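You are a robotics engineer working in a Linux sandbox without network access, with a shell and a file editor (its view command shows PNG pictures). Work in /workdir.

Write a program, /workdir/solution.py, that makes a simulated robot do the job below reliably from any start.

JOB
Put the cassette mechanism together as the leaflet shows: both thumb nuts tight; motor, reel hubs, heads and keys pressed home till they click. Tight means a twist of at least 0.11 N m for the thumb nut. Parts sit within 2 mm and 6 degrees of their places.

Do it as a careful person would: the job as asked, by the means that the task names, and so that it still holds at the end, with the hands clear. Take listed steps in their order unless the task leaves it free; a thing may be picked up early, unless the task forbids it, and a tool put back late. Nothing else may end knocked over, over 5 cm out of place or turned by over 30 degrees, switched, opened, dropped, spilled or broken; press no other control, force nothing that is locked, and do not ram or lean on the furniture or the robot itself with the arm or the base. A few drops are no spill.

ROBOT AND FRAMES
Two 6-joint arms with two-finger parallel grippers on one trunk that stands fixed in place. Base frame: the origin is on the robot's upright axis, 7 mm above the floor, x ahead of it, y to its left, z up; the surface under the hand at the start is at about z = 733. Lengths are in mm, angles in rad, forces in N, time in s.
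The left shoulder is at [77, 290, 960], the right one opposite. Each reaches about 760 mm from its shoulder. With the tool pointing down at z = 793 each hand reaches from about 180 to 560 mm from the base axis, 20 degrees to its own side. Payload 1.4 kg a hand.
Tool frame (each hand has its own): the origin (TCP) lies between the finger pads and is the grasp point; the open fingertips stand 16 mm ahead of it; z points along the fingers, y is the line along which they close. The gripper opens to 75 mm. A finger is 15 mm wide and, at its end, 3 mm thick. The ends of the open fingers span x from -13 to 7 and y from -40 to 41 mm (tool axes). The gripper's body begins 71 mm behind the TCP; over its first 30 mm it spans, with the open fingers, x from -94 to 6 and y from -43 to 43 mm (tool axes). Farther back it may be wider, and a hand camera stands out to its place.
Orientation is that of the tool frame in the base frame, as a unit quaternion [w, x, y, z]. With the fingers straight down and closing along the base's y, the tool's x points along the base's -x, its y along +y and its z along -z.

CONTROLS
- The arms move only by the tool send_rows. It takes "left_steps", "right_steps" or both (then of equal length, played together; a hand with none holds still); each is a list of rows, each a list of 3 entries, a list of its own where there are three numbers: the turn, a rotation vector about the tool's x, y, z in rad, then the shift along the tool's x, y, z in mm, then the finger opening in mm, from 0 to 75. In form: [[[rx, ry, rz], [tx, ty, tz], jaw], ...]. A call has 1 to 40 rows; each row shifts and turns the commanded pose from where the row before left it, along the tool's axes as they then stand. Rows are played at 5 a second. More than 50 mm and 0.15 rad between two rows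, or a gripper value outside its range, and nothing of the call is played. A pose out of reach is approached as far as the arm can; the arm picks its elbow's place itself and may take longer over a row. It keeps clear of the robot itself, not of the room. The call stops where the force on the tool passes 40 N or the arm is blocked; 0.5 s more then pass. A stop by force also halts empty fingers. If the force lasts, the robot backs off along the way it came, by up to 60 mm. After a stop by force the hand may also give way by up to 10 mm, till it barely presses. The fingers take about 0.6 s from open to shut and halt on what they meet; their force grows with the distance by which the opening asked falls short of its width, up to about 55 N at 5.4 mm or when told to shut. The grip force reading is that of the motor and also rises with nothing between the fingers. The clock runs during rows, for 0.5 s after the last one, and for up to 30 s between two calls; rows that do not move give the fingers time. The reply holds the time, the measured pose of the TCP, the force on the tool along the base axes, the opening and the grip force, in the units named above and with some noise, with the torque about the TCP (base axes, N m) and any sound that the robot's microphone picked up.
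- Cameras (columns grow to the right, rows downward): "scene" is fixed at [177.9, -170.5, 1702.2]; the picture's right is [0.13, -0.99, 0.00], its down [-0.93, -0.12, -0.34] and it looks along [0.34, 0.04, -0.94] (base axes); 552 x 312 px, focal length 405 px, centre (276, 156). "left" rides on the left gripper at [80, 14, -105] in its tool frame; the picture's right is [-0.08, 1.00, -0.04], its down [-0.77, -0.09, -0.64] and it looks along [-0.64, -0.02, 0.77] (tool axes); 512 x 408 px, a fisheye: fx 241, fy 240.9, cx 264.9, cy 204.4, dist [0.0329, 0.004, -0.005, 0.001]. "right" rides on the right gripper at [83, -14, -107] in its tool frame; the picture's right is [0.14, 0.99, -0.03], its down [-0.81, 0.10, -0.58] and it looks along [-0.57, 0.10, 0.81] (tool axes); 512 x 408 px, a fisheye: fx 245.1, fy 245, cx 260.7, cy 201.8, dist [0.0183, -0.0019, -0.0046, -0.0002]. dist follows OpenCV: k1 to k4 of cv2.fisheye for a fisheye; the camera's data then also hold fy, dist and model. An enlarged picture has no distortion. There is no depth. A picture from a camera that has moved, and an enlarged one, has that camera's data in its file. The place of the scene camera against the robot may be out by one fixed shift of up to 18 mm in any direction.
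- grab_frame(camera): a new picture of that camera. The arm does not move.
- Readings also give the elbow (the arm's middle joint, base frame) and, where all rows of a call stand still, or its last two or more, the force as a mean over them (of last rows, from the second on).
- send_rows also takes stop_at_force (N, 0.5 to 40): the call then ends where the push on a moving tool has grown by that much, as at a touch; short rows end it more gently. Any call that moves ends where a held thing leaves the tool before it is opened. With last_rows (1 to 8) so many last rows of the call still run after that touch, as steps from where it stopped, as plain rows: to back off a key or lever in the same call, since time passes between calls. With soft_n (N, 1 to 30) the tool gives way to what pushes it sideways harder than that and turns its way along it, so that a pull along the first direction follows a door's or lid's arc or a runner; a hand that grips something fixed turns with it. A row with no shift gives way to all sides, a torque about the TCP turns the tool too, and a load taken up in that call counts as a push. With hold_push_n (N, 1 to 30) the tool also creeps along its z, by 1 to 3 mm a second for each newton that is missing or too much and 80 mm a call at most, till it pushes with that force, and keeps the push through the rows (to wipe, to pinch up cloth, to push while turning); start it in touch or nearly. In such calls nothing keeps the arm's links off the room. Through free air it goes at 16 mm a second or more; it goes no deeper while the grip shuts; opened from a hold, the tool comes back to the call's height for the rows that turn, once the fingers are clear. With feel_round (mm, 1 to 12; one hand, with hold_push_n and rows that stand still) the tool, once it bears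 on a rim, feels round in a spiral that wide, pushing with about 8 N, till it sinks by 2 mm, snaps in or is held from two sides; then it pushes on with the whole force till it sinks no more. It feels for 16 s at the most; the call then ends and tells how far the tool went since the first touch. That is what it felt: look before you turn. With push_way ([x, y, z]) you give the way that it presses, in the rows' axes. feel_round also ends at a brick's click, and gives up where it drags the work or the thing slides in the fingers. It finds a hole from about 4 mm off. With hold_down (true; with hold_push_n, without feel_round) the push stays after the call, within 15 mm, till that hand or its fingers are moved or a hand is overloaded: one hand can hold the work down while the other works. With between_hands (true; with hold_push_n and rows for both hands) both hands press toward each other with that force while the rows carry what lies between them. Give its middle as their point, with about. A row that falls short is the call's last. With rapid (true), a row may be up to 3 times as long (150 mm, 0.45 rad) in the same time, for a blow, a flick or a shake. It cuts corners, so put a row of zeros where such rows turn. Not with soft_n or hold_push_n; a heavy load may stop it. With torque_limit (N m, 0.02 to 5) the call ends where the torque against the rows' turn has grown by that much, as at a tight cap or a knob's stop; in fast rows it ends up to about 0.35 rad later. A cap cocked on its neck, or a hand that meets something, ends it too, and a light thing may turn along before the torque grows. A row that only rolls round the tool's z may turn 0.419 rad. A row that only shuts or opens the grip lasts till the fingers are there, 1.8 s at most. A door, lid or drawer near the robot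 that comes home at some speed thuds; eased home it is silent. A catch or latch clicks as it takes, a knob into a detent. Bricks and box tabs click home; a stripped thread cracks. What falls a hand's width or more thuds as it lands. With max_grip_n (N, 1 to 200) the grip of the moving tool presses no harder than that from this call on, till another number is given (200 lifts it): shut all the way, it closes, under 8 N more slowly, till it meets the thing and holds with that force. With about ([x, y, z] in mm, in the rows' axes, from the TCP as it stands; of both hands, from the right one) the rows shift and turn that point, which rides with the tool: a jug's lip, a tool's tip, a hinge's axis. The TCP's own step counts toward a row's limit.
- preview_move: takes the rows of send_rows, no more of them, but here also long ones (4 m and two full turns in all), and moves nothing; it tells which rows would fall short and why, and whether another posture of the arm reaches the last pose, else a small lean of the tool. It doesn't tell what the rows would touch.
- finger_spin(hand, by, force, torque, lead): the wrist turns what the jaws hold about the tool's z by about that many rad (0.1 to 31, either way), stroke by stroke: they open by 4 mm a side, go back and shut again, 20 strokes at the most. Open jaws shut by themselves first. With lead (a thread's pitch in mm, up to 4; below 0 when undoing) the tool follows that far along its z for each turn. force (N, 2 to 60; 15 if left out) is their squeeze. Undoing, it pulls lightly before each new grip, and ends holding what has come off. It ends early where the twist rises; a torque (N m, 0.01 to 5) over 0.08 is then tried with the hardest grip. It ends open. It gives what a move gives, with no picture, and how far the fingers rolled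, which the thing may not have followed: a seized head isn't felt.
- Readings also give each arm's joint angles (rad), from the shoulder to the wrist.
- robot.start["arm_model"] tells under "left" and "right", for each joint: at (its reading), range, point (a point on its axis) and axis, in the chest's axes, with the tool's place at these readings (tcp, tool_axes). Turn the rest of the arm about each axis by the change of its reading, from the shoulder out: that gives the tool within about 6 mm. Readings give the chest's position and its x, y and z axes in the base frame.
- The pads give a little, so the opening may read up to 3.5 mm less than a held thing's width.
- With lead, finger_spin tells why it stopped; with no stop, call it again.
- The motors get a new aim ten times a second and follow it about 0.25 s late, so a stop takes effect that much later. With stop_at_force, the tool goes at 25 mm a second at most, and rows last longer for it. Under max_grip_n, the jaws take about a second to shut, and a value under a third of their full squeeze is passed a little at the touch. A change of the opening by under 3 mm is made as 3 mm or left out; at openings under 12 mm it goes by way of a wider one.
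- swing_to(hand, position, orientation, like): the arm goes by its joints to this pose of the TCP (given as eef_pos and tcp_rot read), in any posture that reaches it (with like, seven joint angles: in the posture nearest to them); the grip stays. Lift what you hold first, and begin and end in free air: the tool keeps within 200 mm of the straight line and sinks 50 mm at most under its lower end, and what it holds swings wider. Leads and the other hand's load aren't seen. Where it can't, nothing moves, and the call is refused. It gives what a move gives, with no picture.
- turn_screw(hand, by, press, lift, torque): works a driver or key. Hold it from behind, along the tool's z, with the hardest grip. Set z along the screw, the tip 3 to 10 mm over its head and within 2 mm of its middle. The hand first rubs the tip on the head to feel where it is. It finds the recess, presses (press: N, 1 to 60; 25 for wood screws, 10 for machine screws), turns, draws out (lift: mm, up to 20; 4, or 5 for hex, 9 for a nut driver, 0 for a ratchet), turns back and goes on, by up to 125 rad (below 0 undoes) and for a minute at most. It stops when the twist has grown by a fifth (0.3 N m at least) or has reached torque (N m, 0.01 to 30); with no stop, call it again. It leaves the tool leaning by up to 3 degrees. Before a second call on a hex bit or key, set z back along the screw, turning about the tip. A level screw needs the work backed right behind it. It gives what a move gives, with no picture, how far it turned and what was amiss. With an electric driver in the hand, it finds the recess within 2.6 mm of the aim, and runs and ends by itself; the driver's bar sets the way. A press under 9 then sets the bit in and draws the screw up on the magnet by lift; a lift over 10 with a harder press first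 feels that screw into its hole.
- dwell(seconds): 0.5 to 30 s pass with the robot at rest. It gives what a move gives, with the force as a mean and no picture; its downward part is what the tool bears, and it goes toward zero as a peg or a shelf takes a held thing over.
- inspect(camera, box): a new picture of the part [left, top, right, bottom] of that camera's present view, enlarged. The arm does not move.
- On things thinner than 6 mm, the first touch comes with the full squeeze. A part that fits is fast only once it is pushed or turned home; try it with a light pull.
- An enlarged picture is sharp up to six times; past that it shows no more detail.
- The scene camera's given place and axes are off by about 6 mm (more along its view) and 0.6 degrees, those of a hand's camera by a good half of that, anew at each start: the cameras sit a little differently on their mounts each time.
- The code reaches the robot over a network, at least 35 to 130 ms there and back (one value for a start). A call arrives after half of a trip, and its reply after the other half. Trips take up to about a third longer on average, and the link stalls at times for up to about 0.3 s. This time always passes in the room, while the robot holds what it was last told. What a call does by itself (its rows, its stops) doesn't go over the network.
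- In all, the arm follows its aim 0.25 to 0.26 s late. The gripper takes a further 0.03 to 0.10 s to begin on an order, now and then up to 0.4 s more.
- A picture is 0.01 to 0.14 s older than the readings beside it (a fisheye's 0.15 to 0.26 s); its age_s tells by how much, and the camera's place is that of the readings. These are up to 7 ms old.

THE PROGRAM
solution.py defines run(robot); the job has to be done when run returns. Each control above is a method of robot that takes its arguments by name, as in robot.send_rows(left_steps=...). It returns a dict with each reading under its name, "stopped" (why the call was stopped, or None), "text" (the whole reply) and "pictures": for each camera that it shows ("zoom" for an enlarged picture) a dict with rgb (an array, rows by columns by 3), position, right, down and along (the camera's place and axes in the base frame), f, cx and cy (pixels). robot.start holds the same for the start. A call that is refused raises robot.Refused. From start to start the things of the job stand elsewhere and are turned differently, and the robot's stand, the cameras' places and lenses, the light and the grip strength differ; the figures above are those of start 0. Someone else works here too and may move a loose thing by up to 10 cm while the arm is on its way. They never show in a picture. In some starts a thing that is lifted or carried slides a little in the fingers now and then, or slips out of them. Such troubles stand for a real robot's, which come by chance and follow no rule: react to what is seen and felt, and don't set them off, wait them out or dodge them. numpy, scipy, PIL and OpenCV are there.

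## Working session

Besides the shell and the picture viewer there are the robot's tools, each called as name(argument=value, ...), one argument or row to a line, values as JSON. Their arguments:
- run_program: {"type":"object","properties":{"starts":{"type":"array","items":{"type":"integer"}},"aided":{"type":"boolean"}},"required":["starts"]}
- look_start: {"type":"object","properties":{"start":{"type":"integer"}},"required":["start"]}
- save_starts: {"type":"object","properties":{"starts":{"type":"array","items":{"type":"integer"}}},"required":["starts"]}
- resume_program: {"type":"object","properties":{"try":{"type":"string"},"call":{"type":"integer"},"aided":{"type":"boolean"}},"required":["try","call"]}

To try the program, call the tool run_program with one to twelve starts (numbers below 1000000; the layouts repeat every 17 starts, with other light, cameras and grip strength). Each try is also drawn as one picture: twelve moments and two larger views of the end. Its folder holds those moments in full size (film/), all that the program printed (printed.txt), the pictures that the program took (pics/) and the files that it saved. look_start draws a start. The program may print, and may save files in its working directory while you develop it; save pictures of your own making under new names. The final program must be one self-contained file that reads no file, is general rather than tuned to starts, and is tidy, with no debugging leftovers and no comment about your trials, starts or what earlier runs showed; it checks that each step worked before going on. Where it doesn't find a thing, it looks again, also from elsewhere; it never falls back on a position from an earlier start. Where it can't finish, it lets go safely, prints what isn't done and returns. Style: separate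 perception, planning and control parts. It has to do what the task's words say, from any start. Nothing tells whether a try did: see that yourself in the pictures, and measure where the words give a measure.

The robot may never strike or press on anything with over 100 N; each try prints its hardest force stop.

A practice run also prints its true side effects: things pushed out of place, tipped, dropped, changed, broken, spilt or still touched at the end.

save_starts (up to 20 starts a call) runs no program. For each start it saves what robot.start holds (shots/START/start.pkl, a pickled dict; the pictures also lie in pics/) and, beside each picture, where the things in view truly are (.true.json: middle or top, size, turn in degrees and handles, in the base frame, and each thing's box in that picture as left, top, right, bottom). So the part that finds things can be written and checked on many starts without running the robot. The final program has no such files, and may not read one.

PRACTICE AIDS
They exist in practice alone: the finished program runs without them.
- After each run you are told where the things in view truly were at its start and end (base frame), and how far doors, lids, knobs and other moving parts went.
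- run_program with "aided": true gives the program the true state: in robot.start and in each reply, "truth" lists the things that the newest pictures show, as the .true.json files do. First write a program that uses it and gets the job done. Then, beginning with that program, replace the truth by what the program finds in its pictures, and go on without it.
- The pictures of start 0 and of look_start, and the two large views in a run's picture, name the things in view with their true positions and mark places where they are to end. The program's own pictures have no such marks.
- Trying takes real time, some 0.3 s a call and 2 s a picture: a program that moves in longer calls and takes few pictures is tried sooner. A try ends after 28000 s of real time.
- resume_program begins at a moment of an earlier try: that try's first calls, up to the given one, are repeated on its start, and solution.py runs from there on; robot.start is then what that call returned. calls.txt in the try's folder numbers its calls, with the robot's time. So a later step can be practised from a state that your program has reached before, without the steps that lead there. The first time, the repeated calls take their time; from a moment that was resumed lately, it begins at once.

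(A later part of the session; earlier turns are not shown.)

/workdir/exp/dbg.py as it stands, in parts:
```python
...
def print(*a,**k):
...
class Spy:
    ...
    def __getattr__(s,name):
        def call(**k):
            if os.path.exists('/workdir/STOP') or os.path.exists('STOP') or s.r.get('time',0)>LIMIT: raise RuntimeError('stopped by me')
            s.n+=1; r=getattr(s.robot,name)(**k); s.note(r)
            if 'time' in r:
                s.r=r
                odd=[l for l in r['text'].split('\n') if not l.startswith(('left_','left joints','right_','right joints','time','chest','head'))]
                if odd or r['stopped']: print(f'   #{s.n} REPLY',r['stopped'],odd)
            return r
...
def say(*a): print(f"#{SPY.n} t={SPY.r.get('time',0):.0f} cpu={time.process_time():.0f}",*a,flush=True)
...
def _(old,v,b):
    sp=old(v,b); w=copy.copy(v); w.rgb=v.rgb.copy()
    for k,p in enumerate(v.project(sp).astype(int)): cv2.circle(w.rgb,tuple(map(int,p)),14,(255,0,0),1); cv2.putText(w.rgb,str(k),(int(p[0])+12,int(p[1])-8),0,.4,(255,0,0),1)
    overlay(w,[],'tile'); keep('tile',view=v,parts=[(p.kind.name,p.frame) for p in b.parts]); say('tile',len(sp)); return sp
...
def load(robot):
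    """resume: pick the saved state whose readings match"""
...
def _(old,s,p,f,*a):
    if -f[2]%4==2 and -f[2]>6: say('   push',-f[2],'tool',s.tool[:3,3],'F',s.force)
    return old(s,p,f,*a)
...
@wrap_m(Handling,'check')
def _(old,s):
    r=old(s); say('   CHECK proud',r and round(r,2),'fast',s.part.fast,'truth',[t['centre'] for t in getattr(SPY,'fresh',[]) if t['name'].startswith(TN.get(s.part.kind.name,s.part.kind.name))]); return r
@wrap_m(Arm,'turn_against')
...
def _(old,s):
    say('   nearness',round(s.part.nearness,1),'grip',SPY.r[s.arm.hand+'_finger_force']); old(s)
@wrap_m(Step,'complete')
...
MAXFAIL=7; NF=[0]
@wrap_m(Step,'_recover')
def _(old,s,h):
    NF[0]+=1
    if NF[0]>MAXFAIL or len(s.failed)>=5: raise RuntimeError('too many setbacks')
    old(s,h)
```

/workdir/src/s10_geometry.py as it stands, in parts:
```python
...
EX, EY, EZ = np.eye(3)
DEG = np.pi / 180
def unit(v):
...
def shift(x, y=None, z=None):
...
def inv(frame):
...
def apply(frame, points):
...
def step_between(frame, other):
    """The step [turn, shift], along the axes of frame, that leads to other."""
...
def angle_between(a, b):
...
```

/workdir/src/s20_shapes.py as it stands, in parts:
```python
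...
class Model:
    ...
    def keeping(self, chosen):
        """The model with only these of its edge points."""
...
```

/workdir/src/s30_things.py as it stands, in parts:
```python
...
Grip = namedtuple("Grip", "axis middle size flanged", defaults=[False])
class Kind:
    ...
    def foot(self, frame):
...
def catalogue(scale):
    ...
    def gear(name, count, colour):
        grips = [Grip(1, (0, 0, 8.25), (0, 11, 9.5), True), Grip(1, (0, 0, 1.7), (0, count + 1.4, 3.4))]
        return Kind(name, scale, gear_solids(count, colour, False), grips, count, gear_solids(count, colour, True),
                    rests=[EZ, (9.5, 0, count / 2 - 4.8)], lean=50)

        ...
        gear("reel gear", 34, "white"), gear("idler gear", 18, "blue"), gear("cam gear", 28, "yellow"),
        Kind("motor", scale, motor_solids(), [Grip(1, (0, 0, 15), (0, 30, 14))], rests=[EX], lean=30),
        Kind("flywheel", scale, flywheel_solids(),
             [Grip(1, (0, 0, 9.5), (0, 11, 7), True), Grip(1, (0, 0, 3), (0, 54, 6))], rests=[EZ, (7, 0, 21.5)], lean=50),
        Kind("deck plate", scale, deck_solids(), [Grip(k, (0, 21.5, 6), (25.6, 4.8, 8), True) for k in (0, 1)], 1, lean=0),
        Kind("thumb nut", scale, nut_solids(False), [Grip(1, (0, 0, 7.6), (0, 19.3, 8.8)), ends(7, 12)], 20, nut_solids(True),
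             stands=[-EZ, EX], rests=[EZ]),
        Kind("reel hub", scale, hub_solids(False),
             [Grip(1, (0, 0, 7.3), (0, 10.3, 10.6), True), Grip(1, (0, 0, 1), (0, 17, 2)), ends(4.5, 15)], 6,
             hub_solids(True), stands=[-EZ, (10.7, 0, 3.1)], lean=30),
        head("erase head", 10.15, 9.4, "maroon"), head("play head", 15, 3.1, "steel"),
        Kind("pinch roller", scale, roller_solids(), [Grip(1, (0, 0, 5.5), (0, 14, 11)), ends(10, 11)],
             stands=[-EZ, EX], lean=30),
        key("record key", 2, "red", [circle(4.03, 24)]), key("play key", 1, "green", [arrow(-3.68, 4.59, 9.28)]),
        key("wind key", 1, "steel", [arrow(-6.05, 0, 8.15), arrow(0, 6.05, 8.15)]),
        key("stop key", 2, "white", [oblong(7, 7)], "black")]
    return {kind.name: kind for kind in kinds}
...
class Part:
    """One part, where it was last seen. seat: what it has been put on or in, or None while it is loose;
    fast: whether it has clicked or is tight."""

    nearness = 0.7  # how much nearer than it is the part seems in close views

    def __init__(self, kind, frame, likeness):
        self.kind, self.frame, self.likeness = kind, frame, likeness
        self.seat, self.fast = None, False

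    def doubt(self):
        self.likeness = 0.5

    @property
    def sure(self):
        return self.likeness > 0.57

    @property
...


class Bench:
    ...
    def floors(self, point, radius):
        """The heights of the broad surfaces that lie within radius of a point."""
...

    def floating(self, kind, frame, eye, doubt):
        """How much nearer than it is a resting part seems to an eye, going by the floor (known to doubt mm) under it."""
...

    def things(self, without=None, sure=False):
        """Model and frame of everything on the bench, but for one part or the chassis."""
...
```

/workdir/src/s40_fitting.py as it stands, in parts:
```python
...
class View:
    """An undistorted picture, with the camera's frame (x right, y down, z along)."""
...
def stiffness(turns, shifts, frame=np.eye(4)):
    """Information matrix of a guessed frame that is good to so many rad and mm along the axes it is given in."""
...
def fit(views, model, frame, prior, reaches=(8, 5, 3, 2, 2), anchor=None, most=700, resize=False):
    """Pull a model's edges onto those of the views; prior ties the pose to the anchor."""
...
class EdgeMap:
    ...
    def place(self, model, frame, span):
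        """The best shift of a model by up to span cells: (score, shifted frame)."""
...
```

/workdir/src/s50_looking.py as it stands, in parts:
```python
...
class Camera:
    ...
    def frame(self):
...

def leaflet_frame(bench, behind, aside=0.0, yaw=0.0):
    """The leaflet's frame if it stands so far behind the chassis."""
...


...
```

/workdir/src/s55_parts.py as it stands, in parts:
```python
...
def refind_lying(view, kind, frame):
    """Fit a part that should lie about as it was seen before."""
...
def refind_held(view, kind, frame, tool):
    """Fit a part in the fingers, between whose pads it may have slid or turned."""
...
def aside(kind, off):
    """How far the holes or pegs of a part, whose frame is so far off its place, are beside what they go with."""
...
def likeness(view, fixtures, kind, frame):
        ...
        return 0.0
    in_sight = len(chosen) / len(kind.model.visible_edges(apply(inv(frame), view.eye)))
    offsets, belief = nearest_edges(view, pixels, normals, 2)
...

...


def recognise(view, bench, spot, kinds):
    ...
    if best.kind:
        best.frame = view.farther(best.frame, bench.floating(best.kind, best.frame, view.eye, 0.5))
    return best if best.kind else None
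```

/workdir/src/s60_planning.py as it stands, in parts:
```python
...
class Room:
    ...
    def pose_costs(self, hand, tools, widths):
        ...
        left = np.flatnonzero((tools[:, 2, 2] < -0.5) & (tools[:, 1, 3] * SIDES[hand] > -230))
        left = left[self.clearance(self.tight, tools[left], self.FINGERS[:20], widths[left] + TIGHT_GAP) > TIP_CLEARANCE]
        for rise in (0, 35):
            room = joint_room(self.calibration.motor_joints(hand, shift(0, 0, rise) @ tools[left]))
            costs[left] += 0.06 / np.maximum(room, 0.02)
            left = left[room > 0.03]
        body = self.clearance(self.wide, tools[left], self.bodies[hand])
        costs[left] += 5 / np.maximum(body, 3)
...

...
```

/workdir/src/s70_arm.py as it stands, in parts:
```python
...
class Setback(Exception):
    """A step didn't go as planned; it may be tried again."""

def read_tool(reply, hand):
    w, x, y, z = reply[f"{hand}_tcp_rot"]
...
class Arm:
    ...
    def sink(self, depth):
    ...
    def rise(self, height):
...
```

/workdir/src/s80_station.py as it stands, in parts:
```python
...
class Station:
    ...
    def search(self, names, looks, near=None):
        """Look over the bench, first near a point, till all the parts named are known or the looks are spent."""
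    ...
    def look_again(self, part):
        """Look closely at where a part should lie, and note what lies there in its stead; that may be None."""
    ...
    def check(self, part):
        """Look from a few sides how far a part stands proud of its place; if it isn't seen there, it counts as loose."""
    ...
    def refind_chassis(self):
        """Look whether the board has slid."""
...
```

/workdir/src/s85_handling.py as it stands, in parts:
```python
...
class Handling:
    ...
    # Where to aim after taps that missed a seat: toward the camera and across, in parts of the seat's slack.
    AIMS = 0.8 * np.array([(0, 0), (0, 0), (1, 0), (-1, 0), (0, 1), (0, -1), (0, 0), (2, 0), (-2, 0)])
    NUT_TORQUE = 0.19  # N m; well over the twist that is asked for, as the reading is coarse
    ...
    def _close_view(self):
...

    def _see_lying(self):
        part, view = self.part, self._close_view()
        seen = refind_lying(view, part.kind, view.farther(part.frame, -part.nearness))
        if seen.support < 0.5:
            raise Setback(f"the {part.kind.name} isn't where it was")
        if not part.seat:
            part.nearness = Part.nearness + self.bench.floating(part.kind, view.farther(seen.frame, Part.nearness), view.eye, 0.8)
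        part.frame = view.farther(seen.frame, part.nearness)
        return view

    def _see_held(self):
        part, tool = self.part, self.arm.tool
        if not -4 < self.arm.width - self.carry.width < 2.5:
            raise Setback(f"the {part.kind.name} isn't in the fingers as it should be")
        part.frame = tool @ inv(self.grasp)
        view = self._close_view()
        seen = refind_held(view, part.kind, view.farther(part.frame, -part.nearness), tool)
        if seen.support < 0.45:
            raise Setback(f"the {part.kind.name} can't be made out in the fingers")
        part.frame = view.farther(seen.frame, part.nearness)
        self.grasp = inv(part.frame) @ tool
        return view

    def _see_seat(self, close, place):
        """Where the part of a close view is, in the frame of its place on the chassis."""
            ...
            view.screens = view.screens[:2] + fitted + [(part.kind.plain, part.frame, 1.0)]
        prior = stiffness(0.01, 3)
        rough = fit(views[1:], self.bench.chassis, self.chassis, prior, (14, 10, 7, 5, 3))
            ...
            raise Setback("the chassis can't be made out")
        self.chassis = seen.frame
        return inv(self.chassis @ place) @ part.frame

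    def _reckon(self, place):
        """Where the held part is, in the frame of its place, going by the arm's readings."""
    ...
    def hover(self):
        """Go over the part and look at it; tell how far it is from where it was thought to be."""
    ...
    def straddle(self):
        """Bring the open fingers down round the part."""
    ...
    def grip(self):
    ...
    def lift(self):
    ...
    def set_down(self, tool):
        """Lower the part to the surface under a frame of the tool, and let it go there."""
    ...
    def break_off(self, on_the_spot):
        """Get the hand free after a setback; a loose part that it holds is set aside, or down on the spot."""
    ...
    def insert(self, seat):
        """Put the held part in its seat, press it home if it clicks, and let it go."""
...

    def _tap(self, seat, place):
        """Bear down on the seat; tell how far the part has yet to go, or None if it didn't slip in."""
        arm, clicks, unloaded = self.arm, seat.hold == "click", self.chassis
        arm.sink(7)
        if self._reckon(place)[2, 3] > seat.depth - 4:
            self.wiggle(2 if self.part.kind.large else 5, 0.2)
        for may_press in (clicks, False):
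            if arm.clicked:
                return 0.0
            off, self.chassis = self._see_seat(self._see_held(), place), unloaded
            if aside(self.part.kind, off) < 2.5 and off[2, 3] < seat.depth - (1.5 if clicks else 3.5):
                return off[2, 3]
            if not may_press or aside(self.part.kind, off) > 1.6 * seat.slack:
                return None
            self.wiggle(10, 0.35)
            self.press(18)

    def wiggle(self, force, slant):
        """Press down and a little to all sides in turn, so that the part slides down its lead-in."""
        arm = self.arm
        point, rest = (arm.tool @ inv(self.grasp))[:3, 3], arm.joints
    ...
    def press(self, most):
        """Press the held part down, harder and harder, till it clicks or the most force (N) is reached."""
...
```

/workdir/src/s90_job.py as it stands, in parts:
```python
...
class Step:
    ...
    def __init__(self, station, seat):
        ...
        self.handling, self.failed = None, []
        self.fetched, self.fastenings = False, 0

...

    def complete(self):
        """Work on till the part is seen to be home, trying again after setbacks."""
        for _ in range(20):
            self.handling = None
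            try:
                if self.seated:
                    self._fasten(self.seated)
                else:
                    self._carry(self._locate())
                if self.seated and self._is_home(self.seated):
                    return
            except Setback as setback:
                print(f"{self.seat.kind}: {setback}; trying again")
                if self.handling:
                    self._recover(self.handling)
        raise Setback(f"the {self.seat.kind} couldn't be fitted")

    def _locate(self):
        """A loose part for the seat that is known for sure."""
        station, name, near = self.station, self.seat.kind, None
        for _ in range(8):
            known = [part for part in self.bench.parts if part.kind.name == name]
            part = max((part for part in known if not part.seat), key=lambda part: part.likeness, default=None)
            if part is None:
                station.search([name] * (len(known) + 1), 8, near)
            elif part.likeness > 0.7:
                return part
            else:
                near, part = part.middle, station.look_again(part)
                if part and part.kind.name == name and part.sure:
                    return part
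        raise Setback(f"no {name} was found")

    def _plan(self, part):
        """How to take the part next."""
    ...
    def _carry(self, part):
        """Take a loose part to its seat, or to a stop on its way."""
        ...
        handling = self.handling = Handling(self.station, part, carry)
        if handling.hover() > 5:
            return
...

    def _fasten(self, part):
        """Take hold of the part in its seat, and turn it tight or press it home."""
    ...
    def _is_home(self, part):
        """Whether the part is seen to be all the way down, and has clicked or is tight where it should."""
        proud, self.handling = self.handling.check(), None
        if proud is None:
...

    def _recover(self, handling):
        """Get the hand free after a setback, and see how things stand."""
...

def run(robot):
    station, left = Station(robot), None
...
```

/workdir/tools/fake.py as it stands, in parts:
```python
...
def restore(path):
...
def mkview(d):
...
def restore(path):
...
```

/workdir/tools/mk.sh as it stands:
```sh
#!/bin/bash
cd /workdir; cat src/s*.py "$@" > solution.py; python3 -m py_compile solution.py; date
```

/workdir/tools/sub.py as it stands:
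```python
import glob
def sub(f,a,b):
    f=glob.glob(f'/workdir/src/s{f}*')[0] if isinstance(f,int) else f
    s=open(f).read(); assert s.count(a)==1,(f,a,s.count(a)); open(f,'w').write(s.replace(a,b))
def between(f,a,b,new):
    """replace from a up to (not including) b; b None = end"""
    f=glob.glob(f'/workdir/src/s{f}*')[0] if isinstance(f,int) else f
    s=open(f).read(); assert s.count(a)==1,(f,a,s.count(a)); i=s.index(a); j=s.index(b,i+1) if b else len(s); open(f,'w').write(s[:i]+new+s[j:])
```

```bash
cd /workdir && grep -n "def keeping" -A8 src/s20*; cat > /tmp/ed.py <<'EOF'
exec(open('/workdir/tools/sub.py').read())
sub(30,'''    nearness = 0.7  # how much nearer than it is the part seems in close views

''','')
sub(30,"Grip(1, (0, 0, 8.25), (0, 11, 9.5), True)","Grip(1, (0, 0, 9), (0, 11, 8), True)")
sub(30,"Grip(1, (0, 0, 7.3), (0, 10.3, 10.6), True)","Grip(1, (0, 0, 7.9), (0, 10.3, 9.4), True)")
between(30,"    def floating(self","    def things(self",'''    def floating(self, kind, frame, eye):
        """How much nearer than it is a resting part seems to an eye, going by the floor under it."""
        middle = apply(frame, kind.model.middle)
        height = min(kind.foot(frame) - self.floors(middle, kind.model.radius), key=abs)
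        slope, spread = unit(eye - middle)[2], 0.01 * np.linalg.norm(eye - middle)
        return height * slope / (slope ** 2 + (0.5 / spread) ** 2) if abs(height) < 2 + 1.5 * spread else 0.0

''')
sub(55,"view.eye, 0.5))","view.eye))")
sub(50,"def leaflet_frame(bench",'''def refind_chassis(close, wide, model, guess):
    """Fit the chassis, a few mm from a guess, in a close and a wide view from one place.
    Edges right before the lens are left out, as they are too round there."""
    model = model.keeping(np.linalg.norm(apply(guess, model.points) - wide.eye, axis=1) > 65)
    prior, results = stiffness(0.01, 3), []
    for way in (0 * EZ, EZ, -EZ, EY, -EY, EX, -EX):
        rough = fit([wide], model, guess @ shift(3 * way), prior, (14, 10, 7, 5, 3), guess)
        results.append(fit([close, wide], model, rough.frame, prior, (5, 3, 2, 2), guess))
        if results[-1].support > 0.62:
            break
    return max(results, key=lambda result: result.support)


def leaflet_frame(bench''')
sub(70,'''def read_tool(reply, hand):''','''class Unseen(Setback):
    """Something couldn't be made out in a picture."""


def read_tool(reply, hand):''')
between(85,"    def _see_lying(self):","    def _see_seat",'''    def _see_lying(self):
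        view = self._close_view()
        seen = refind_lying(view, self.part.kind, self.part.frame)
        if seen.support < 0.5:
            raise Unseen(f"the {self.part.kind.name} isn't where it was")
        self.part.frame = seen.frame
        return view

    def _see_held(self):
        part, tool = self.part, self.arm.tool
        if not -4 < self.arm.width - self.carry.width < 2.5:
            raise Setback(f"the {part.kind.name} isn't in the fingers as it should be")
        part.frame = tool @ inv(self.grasp)
        view = self._close_view()
        seen = refind_held(view, part.kind, part.frame, tool)
        if seen.support < 0.45:
            raise Unseen(f"the {part.kind.name} can't be made out in the fingers")
        part.frame, self.grasp = seen.frame, inv(seen.frame) @ tool
        return view

''')
between(85,"        prior = stiffness(0.01, 3)","        self.chassis = seen.frame",'''        seen = refind_chassis(*views, self.bench.chassis, self.chassis)
        if seen.support < 0.45:
            raise Unseen("the chassis can't be made out")
''')
sub(85,"[(0, 0), (0, 0), (1, 0), (-1, 0), (0, 1), (0, -1), (0, 0), (2, 0), (-2, 0)]","[(0, 0), (0, 0), (-1, 0), (1, 0), (-2, 0), (2, 0), (0, 1), (0, -1), (0, 0)]")
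between(85,"    def _tap(self","    def wiggle",'''    def _tap(self, seat, place):
        """Bear down on the seat; tell how far the part has yet to go, or None if it didn't slip in.
        A leaning tool is lowered only just to the touch, or it would skid."""
        arm, kind, clicks = self.arm, self.part.kind, seat.hold == "click"
        beyond = np.interp(angle_between(arm.tool[:3, 2], -EZ) / DEG, (20, 45), (5.8, 1.2))
        arm.sink(max(self._reckon(place)[2, 3] - seat.depth, 0) + beyond)
        if self._reckon(place)[2, 3] > seat.depth - 4:
            self.wiggle(2 if kind.large else 5, 0.2)
        for may_press in (clicks, False):
            if arm.clicked:
                return 0.0
            off = self._see_in_touch(place)
            if aside(kind, off) < 4.5 and off[2, 3] < seat.depth - (1.5 if clicks else 3.5):
                return off[2, 3]
            if not may_press or aside(kind, off) > 2.8:
                return None
            self.wiggle(10, 0.3)
            self.press(18)

''')
sub(85,'''    def _reckon(self, place):''','''    def _see_in_touch(self, place):
        """Where the held part is, in the frame of its place, while a load bends the arm off its readings."""
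        off, unloaded = shift(EZ) @ self._reckon(place), self.chassis
        with contextlib.suppress(Unseen):
            off = self._see_seat(self._see_held(), place)
        self.chassis = unloaded
        return off

    def _reckon(self, place):''')
sub(85,'''TIGHT_GAP)
        arm.rise(30)
''','''TIGHT_GAP)
        try:
            arm.rise(30)
        except Setback:  # the call ends early if a finger has brushed the part
            arm.rise(20)
''')
between(90,"    def complete(self):","    def _plan(self, part):",'''    def complete(self):
        """Work on till the part is seen to be home, trying again after setbacks."""
        for _ in range(24):
            try:
                if not self.seated:
                    self._carry(self._locate())
                elif self._is_home(self.seated):
                    return
                else:
                    self._fasten(self.seated)
            except Setback as setback:
                print(f"{self.seat.kind}: {setback}; trying again")
                self._recover()
        raise Setback(f"the {self.seat.kind} couldn't be fitted")

    def _locate(self):
        """A loose part for the seat that is known for sure."""
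        station, name, near = self.station, self.seat.kind, None
        for _ in range(8):
            known = [part for part in self.bench.parts if part.kind.name == name]
            part = max((part for part in known if not part.seat), key=lambda part: part.likeness, default=None)
            if part is None:
                self.searches += 1
                station.search([name] * (len(known) + 1), 20 * (self.searches < 6), near)
            elif part.likeness > 0.7:
                return part
            else:
                near, part = part.middle, station.look_again(part)
                if part and part.kind.name == name and part.sure:
                    return part
        raise Setback(f"no {name} was found")

''')
sub(90,"self.fetched, self.fastenings = False, 0","self.fetched, self.searches, self.fastenings = False, 0, 0")
between(90,"        if handling.hover() > 5:","    def _fasten",'''        if handling.hover() < 5:
            handling.straddle()
            handling.grip()
            handling.lift()
            if carry.release is None:
                return handling.insert(self.seat)
            handling.set_down(carry.release)
            self.fetched = True
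        self.handling = None

''')
sub(90,"proud, self.handling = self.handling.check(), None","proud, self.handling = self.handling and self.handling.check(), None")
between(90,"    def _recover(self, handling):","def run(robot)",'''    def _recover(self):
        """Get the hand free after a setback; after a few, look whether the board has slid."""
        handling, self.handling = self.handling, None
        if handling:
            self.failed.append(handling.carry)
            for attempt in range(5):
                with contextlib.suppress(Setback):
                    handling.break_off(on_the_spot=attempt > 2)
                    if len(self.failed) % 3 == 0:
                        self.station.refind_chassis()
                    break
            if not handling.part.seat:
                handling.part.doubt()


''')
D='exp/dbg.py'
sub(D,"'chest','head'))]","'chest','head','stops so far'))]")
sub(D,"def _(old,s,h):\n    NF","def _(old,s):\n    NF")
sub(D,"    old(s,h)\n","    old(s)\n")
sub(D,"if NF[0]>MAXFAIL or len(s.failed)>=5:","if NF[0]>MAXFAIL or len(s.failed)>=5 or s.searches>2:")
sub(D,"say('   nearness',round(s.part.nearness,1),'grip'","say('   nearness 0 grip'")
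sub(D,"if -f[2]%4==2 and -f[2]>6:","if -f[2]%4==2 and -f[2]>10:")
sub(D,"    sp=old(v,b);","    NT[0]+=1\n    if NT[0]>40: raise RuntimeError('too many tiles')\n    sp=old(v,b);")
sub(D,"NF=[0]","NF=[0]; NT=[0]")
EOF
python3 /tmp/ed.py && tools/mk.sh && cat > /tmp/t3.py <<'EOF'
exec(open('/workdir/tools/fake.py').read())
import json
for st,ns in ((39,(831,863,902)),(35,(826,))):
    R=f'/workdir/runs/029_start{st}'
    for n in ns:
        c,b,d=restore([f for f in sorted(glob.glob(R+'/st/*.pkl')) if int(f.split('/')[-1][:4])<n][-1])
        h=pickle.load(open(f'{R}/dump/{n:04d}_refind_held.pkl','rb')); close=mkview(h['view'])
        prev=pickle.load(open([f for f in sorted(glob.glob(R+'/dump/*_seat.pkl')) if int(f.split('/')[-1][:4])<n][-1],'rb'))
        fs=[f for k in range(n,n+3) for f in glob.glob(f'{R}/pics/{k}_zoom.json') if json.load(open(f))['f']<700]; j=json.load(open(fs[0]))
        wide=View(dict(j,rgb=cv2.imread(fs[0][:-4]+'png')[...,::-1].copy()),close.frame)
        for v in (close,wide): v.screens=close.screens[:2]+[(p.kind.plain,prev['chassis']@inv(b.frame)@p.frame,1.) for p in b.parts if p.seat]+[(b.kinds[h['kind']].plain,h['got'],1.)]
        t=time.time(); r=refind_chassis(close,wide,b.chassis,prev['chassis']); place=inv(prev['chassis'])@prev['seat']
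        print(st,n,r.support,(inv(r.frame@place)@h['got'])[:3,3],step_between(prev['chassis'],r.frame)[:3]/DEG,time.time()-t)
EOF
python3 /tmp/t3.py
```

```text
109:    def keeping(self, chosen):
110-        """The model with only these of its edge points."""
111-        twin = copy.copy(self)
112-        for name in ("edges", "share", "lengths", "points", "tangents"):
113-            setattr(twin, name, getattr(self, name)[chosen])
114-        return twin
115-
116-    def hides(self, eye, points, margin=0.0):
117-        """Which points the solids, grown by margin, hide from the eye (all in the model's frame)."""
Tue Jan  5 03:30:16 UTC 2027Traceback (most recent call last):
  File "/tmp/t3.py", line 9, in <module>
    fs=[f for k in range(n,n+3) for f in glob.glob(f'{R}/pics/{k}_zoom.json') if json.load(open(f))['f']<700]; j=json.load(open(fs[0]))
                                                                                                                                ~~^^^
IndexError: list index out of range
```

```bash
cd /workdir/runs/029_start39 && sed -n 829,835p calls.txt | cut -c1-200; ls pics | grep '^8[23]' | tr '\n' ' '; ls pics | sort -n | tail -2; python3 - <<'EOF'
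import pickle,cv2,glob,json,numpy as np
h=pickle.load(open('dump/0831_refind_held.pkl','rb'))['view']; im=cv2.imdecode(h['png'],1)
for f in glob.glob('pics/*_zoom.json'):
    j=json.load(open(f))
    if abs(j['f']-h['f'])<1 and np.abs(cv2.imread(f[:-4]+'png')[...,::-1].astype(int)-im).mean()<.5: print(f,j)
EOF
```

```text
829 1539.9 s send_rows
830 1542.8 s send_rows
831 1542.9 s inspect
832 1543.0 s inspect
833 1544.4 s send_rows
834 1546.4 s send_rows
835 1552.3 s send_rows
822_zoom.json 822_zoom.png 824_zoom.json 824_zoom.png 826_zoom.json 826_zoom.png 830_zoom.json 830_zoom.png 833_zoom.json 833_zoom.png 834_zoom.json 834_zoom.png 838_zoom.json 838_zoom.png 839_zoom.json 839_zoom.png 1176_zoom.json
1176_zoom.png
pics/894_zoom.json {'position': [401.9, -97.1, 774.2], 'right': [-0.9894, -0.0824, -0.1199], 'down': [-0.1102, -0.115, 0.9872], 'along': [-0.0951, 0.99, 0.1047], 'f': 1282.7, 'cx': 199.7, 'cy': 473.0, 'age_s': 0.189}
```

```bash
cd /workdir && ls && wc -l src/*.py && cat tools/mk.sh
```

```text
__pycache__
data
exp
pics
runs
shots
solution.py
src
start0
tools
    90 src/s10_geometry.py
    67 src/s15_kinematics.py
   136 src/s20_shapes.py
   319 src/s30_things.py
   239 src/s40_fitting.py
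   104 src/s45_calibration.py
   146 src/s50_looking.py
   189 src/s55_parts.py
   406 src/s60_planning.py
   130 src/s70_arm.py
   240 src/s80_station.py
   301 src/s85_handling.py
   137 src/s90_job.py
  2504 total
#!/bin/bash
cd /workdir; cat src/s*.py "$@" > solution.py; python3 -m py_compile solution.py; date
```

```bash
cd /workdir && cat src/s90*.py && cat exp/e16.py
```

```text
# =====================================================================================
# THE JOB
# =====================================================================================


class Step:
    """The work of getting a part into one seat and making it fast there."""

    AWKWARD = 8  # a part that costs more to take is first fetched to a better place

    def __init__(self, station, seat):
        self.station, self.bench, self.seat = station, station.bench, seat
        self.handling, self.failed = None, []
        self.fetched, self.searches, self.fastenings = False, 0, 0

    @property
    def seated(self):
        return next((part for part in self.bench.parts if part.seat is self.seat), None)

    def complete(self):
        """Work on till the part is seen to be home, trying again after setbacks."""
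        for _ in range(24):
            try:
                if not self.seated:
                    self._carry(self._locate())
                elif self._is_home(self.seated):
                    return
                else:
                    self._fasten(self.seated)
            except Setback as setback:
                print(f"{self.seat.kind}: {setback}; trying again")
                self._recover()
        raise Setback(f"the {self.seat.kind} couldn't be fitted")

    def _locate(self):
        """A loose part for the seat that is known for sure."""
        station, name, near = self.station, self.seat.kind, None
        for _ in range(8):
            known = [part for part in self.bench.parts if part.kind.name == name]
            part = max((part for part in known if not part.seat), key=lambda part: part.likeness, default=None)
            if part is None:
                self.searches += 1
                station.search([name] * (len(known) + 1), 20 * (self.searches < 6), near)
            elif part.likeness > 0.7:
                return part
            else:
                near, part = part.middle, station.look_again(part)
                if part and part.kind.name == name and part.sure:
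                    return part
        raise Setback(f"no {name} was found")

    def _plan(self, part):
        """How to take the part next."""
        station, seat = self.station, self.seat
        room, proud = station.room(part), 2 * ("head" in seat.kind and not part.seat)
        carry = CarryPlanner(room, part.kind, self.bench.frame @ shift(seat.place + proud * EZ)).plan(part.frame, self.failed)
        if not part.seat and (carry is None or not self.fetched and carry.cost + len(self.failed) > self.AWKWARD):
            fetch = FetchPlanner(station.room(), part).plan(len(self.failed))
            release = fetch and plan_setting_aside(room, fetch.hand, part.kind, part.frame, fetch.grasp, fetch.width)
            if release is not None:
                return fetch._replace(release=release)
        if carry is None:
            part.doubt()
            raise Setback(f"the {seat.kind} can't be reached")
        return carry

    def _carry(self, part):
        """Take a loose part to its seat, or to a stop on its way."""
        carry = self._plan(part)
        handling = self.handling = Handling(self.station, part, carry)
        if handling.hover() < 5:
            handling.straddle()
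            handling.grip()
            handling.lift()
            if carry.release is None:
                return handling.insert(self.seat)
            handling.set_down(carry.release)
            self.fetched = True
        self.handling = None

    def _fasten(self, part):
        """Take hold of the part in its seat, and turn it tight or press it home."""
        hold = self.seat.hold
        carry, stroke = plan_turning(self.station.room(part), part.kind, part.frame) if hold == "thread" else (self._plan(part), 0)
        if carry is None:
            raise Setback(f"the {part.kind.name} can't be turned")
        handling = self.handling = Handling(self.station, part, carry)
        handling.hover()
        handling.straddle()
        if hold == "thread":
            handling.tighten(stroke)
        else:
            handling.grip()
            handling.wiggle(6, 0.2)
            if hold == "click":
                handling.press(34)
            handling.let_go()
        self.fastenings += 1

    def _is_home(self, part):
        """Whether the part is seen to be all the way down, and has clicked or is tight where it should."""
        proud, self.handling = self.handling and self.handling.check(), None
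        if proud is None:
            proud = self.station.check(part)
        if part.fast:
            return proud < 2.5 + self.fastenings
        if self.seat.hold == "loose":
            return proud < 1.6 + 0.3 * self.fastenings
        return self.seat.hold == "click" and self.fastenings > 1 and proud < 1.2

    def _recover(self):
        """Get the hand free after a setback; after a few, look whether the board has slid."""
        handling, self.handling = self.handling, None
        if handling:
            self.failed.append(handling.carry)
            for attempt in range(5):
                with contextlib.suppress(Setback):
                    handling.break_off(on_the_spot=attempt > 2)
                    if len(self.failed) % 3 == 0:
                        self.station.refind_chassis()
                    break
            if not handling.part.seat:
                handling.part.doubt()


def run(robot):
    station, left = Station(robot), None
    try:
        station.get_bearings()
        left = seats(station.read_leaflet(), station.bench.scale)
        station.search([seat.kind for seat in left], 16)
        while left:
            Step(station, left[0]).complete()
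            print(f"{left.pop(0).kind}: fitted")
    except (Setback, robot.Refused) as trouble:
        print(f"Stopped: {trouble}. Not done: {', '.join(seat.kind for seat in left) if left else 'all parts'}.")
    station.withdraw()
_run=run
def run(robot):
    global SPY
    try:
        if robot.start['time']<1:
            SPY=Spy(robot); _run(SPY)
        else:
            S,order=begin(robot)
            try:
                for s in SEATS:
                    if not any(p.seat is s and (p.fast or s.hold=='loose') for p in S.bench.parts): Step(S,s).complete()
            except Setback as e: print('Stopped',e)
            S.withdraw()
    except Exception: say(traceback.format_exc())
    say('END'); _print(*[l.strip()[:150] for l in open('log.txt') if 'trying again' in l or 'Stopped' in l or 'Error' in l or 'END' in l][-8:],sep='\n')
```

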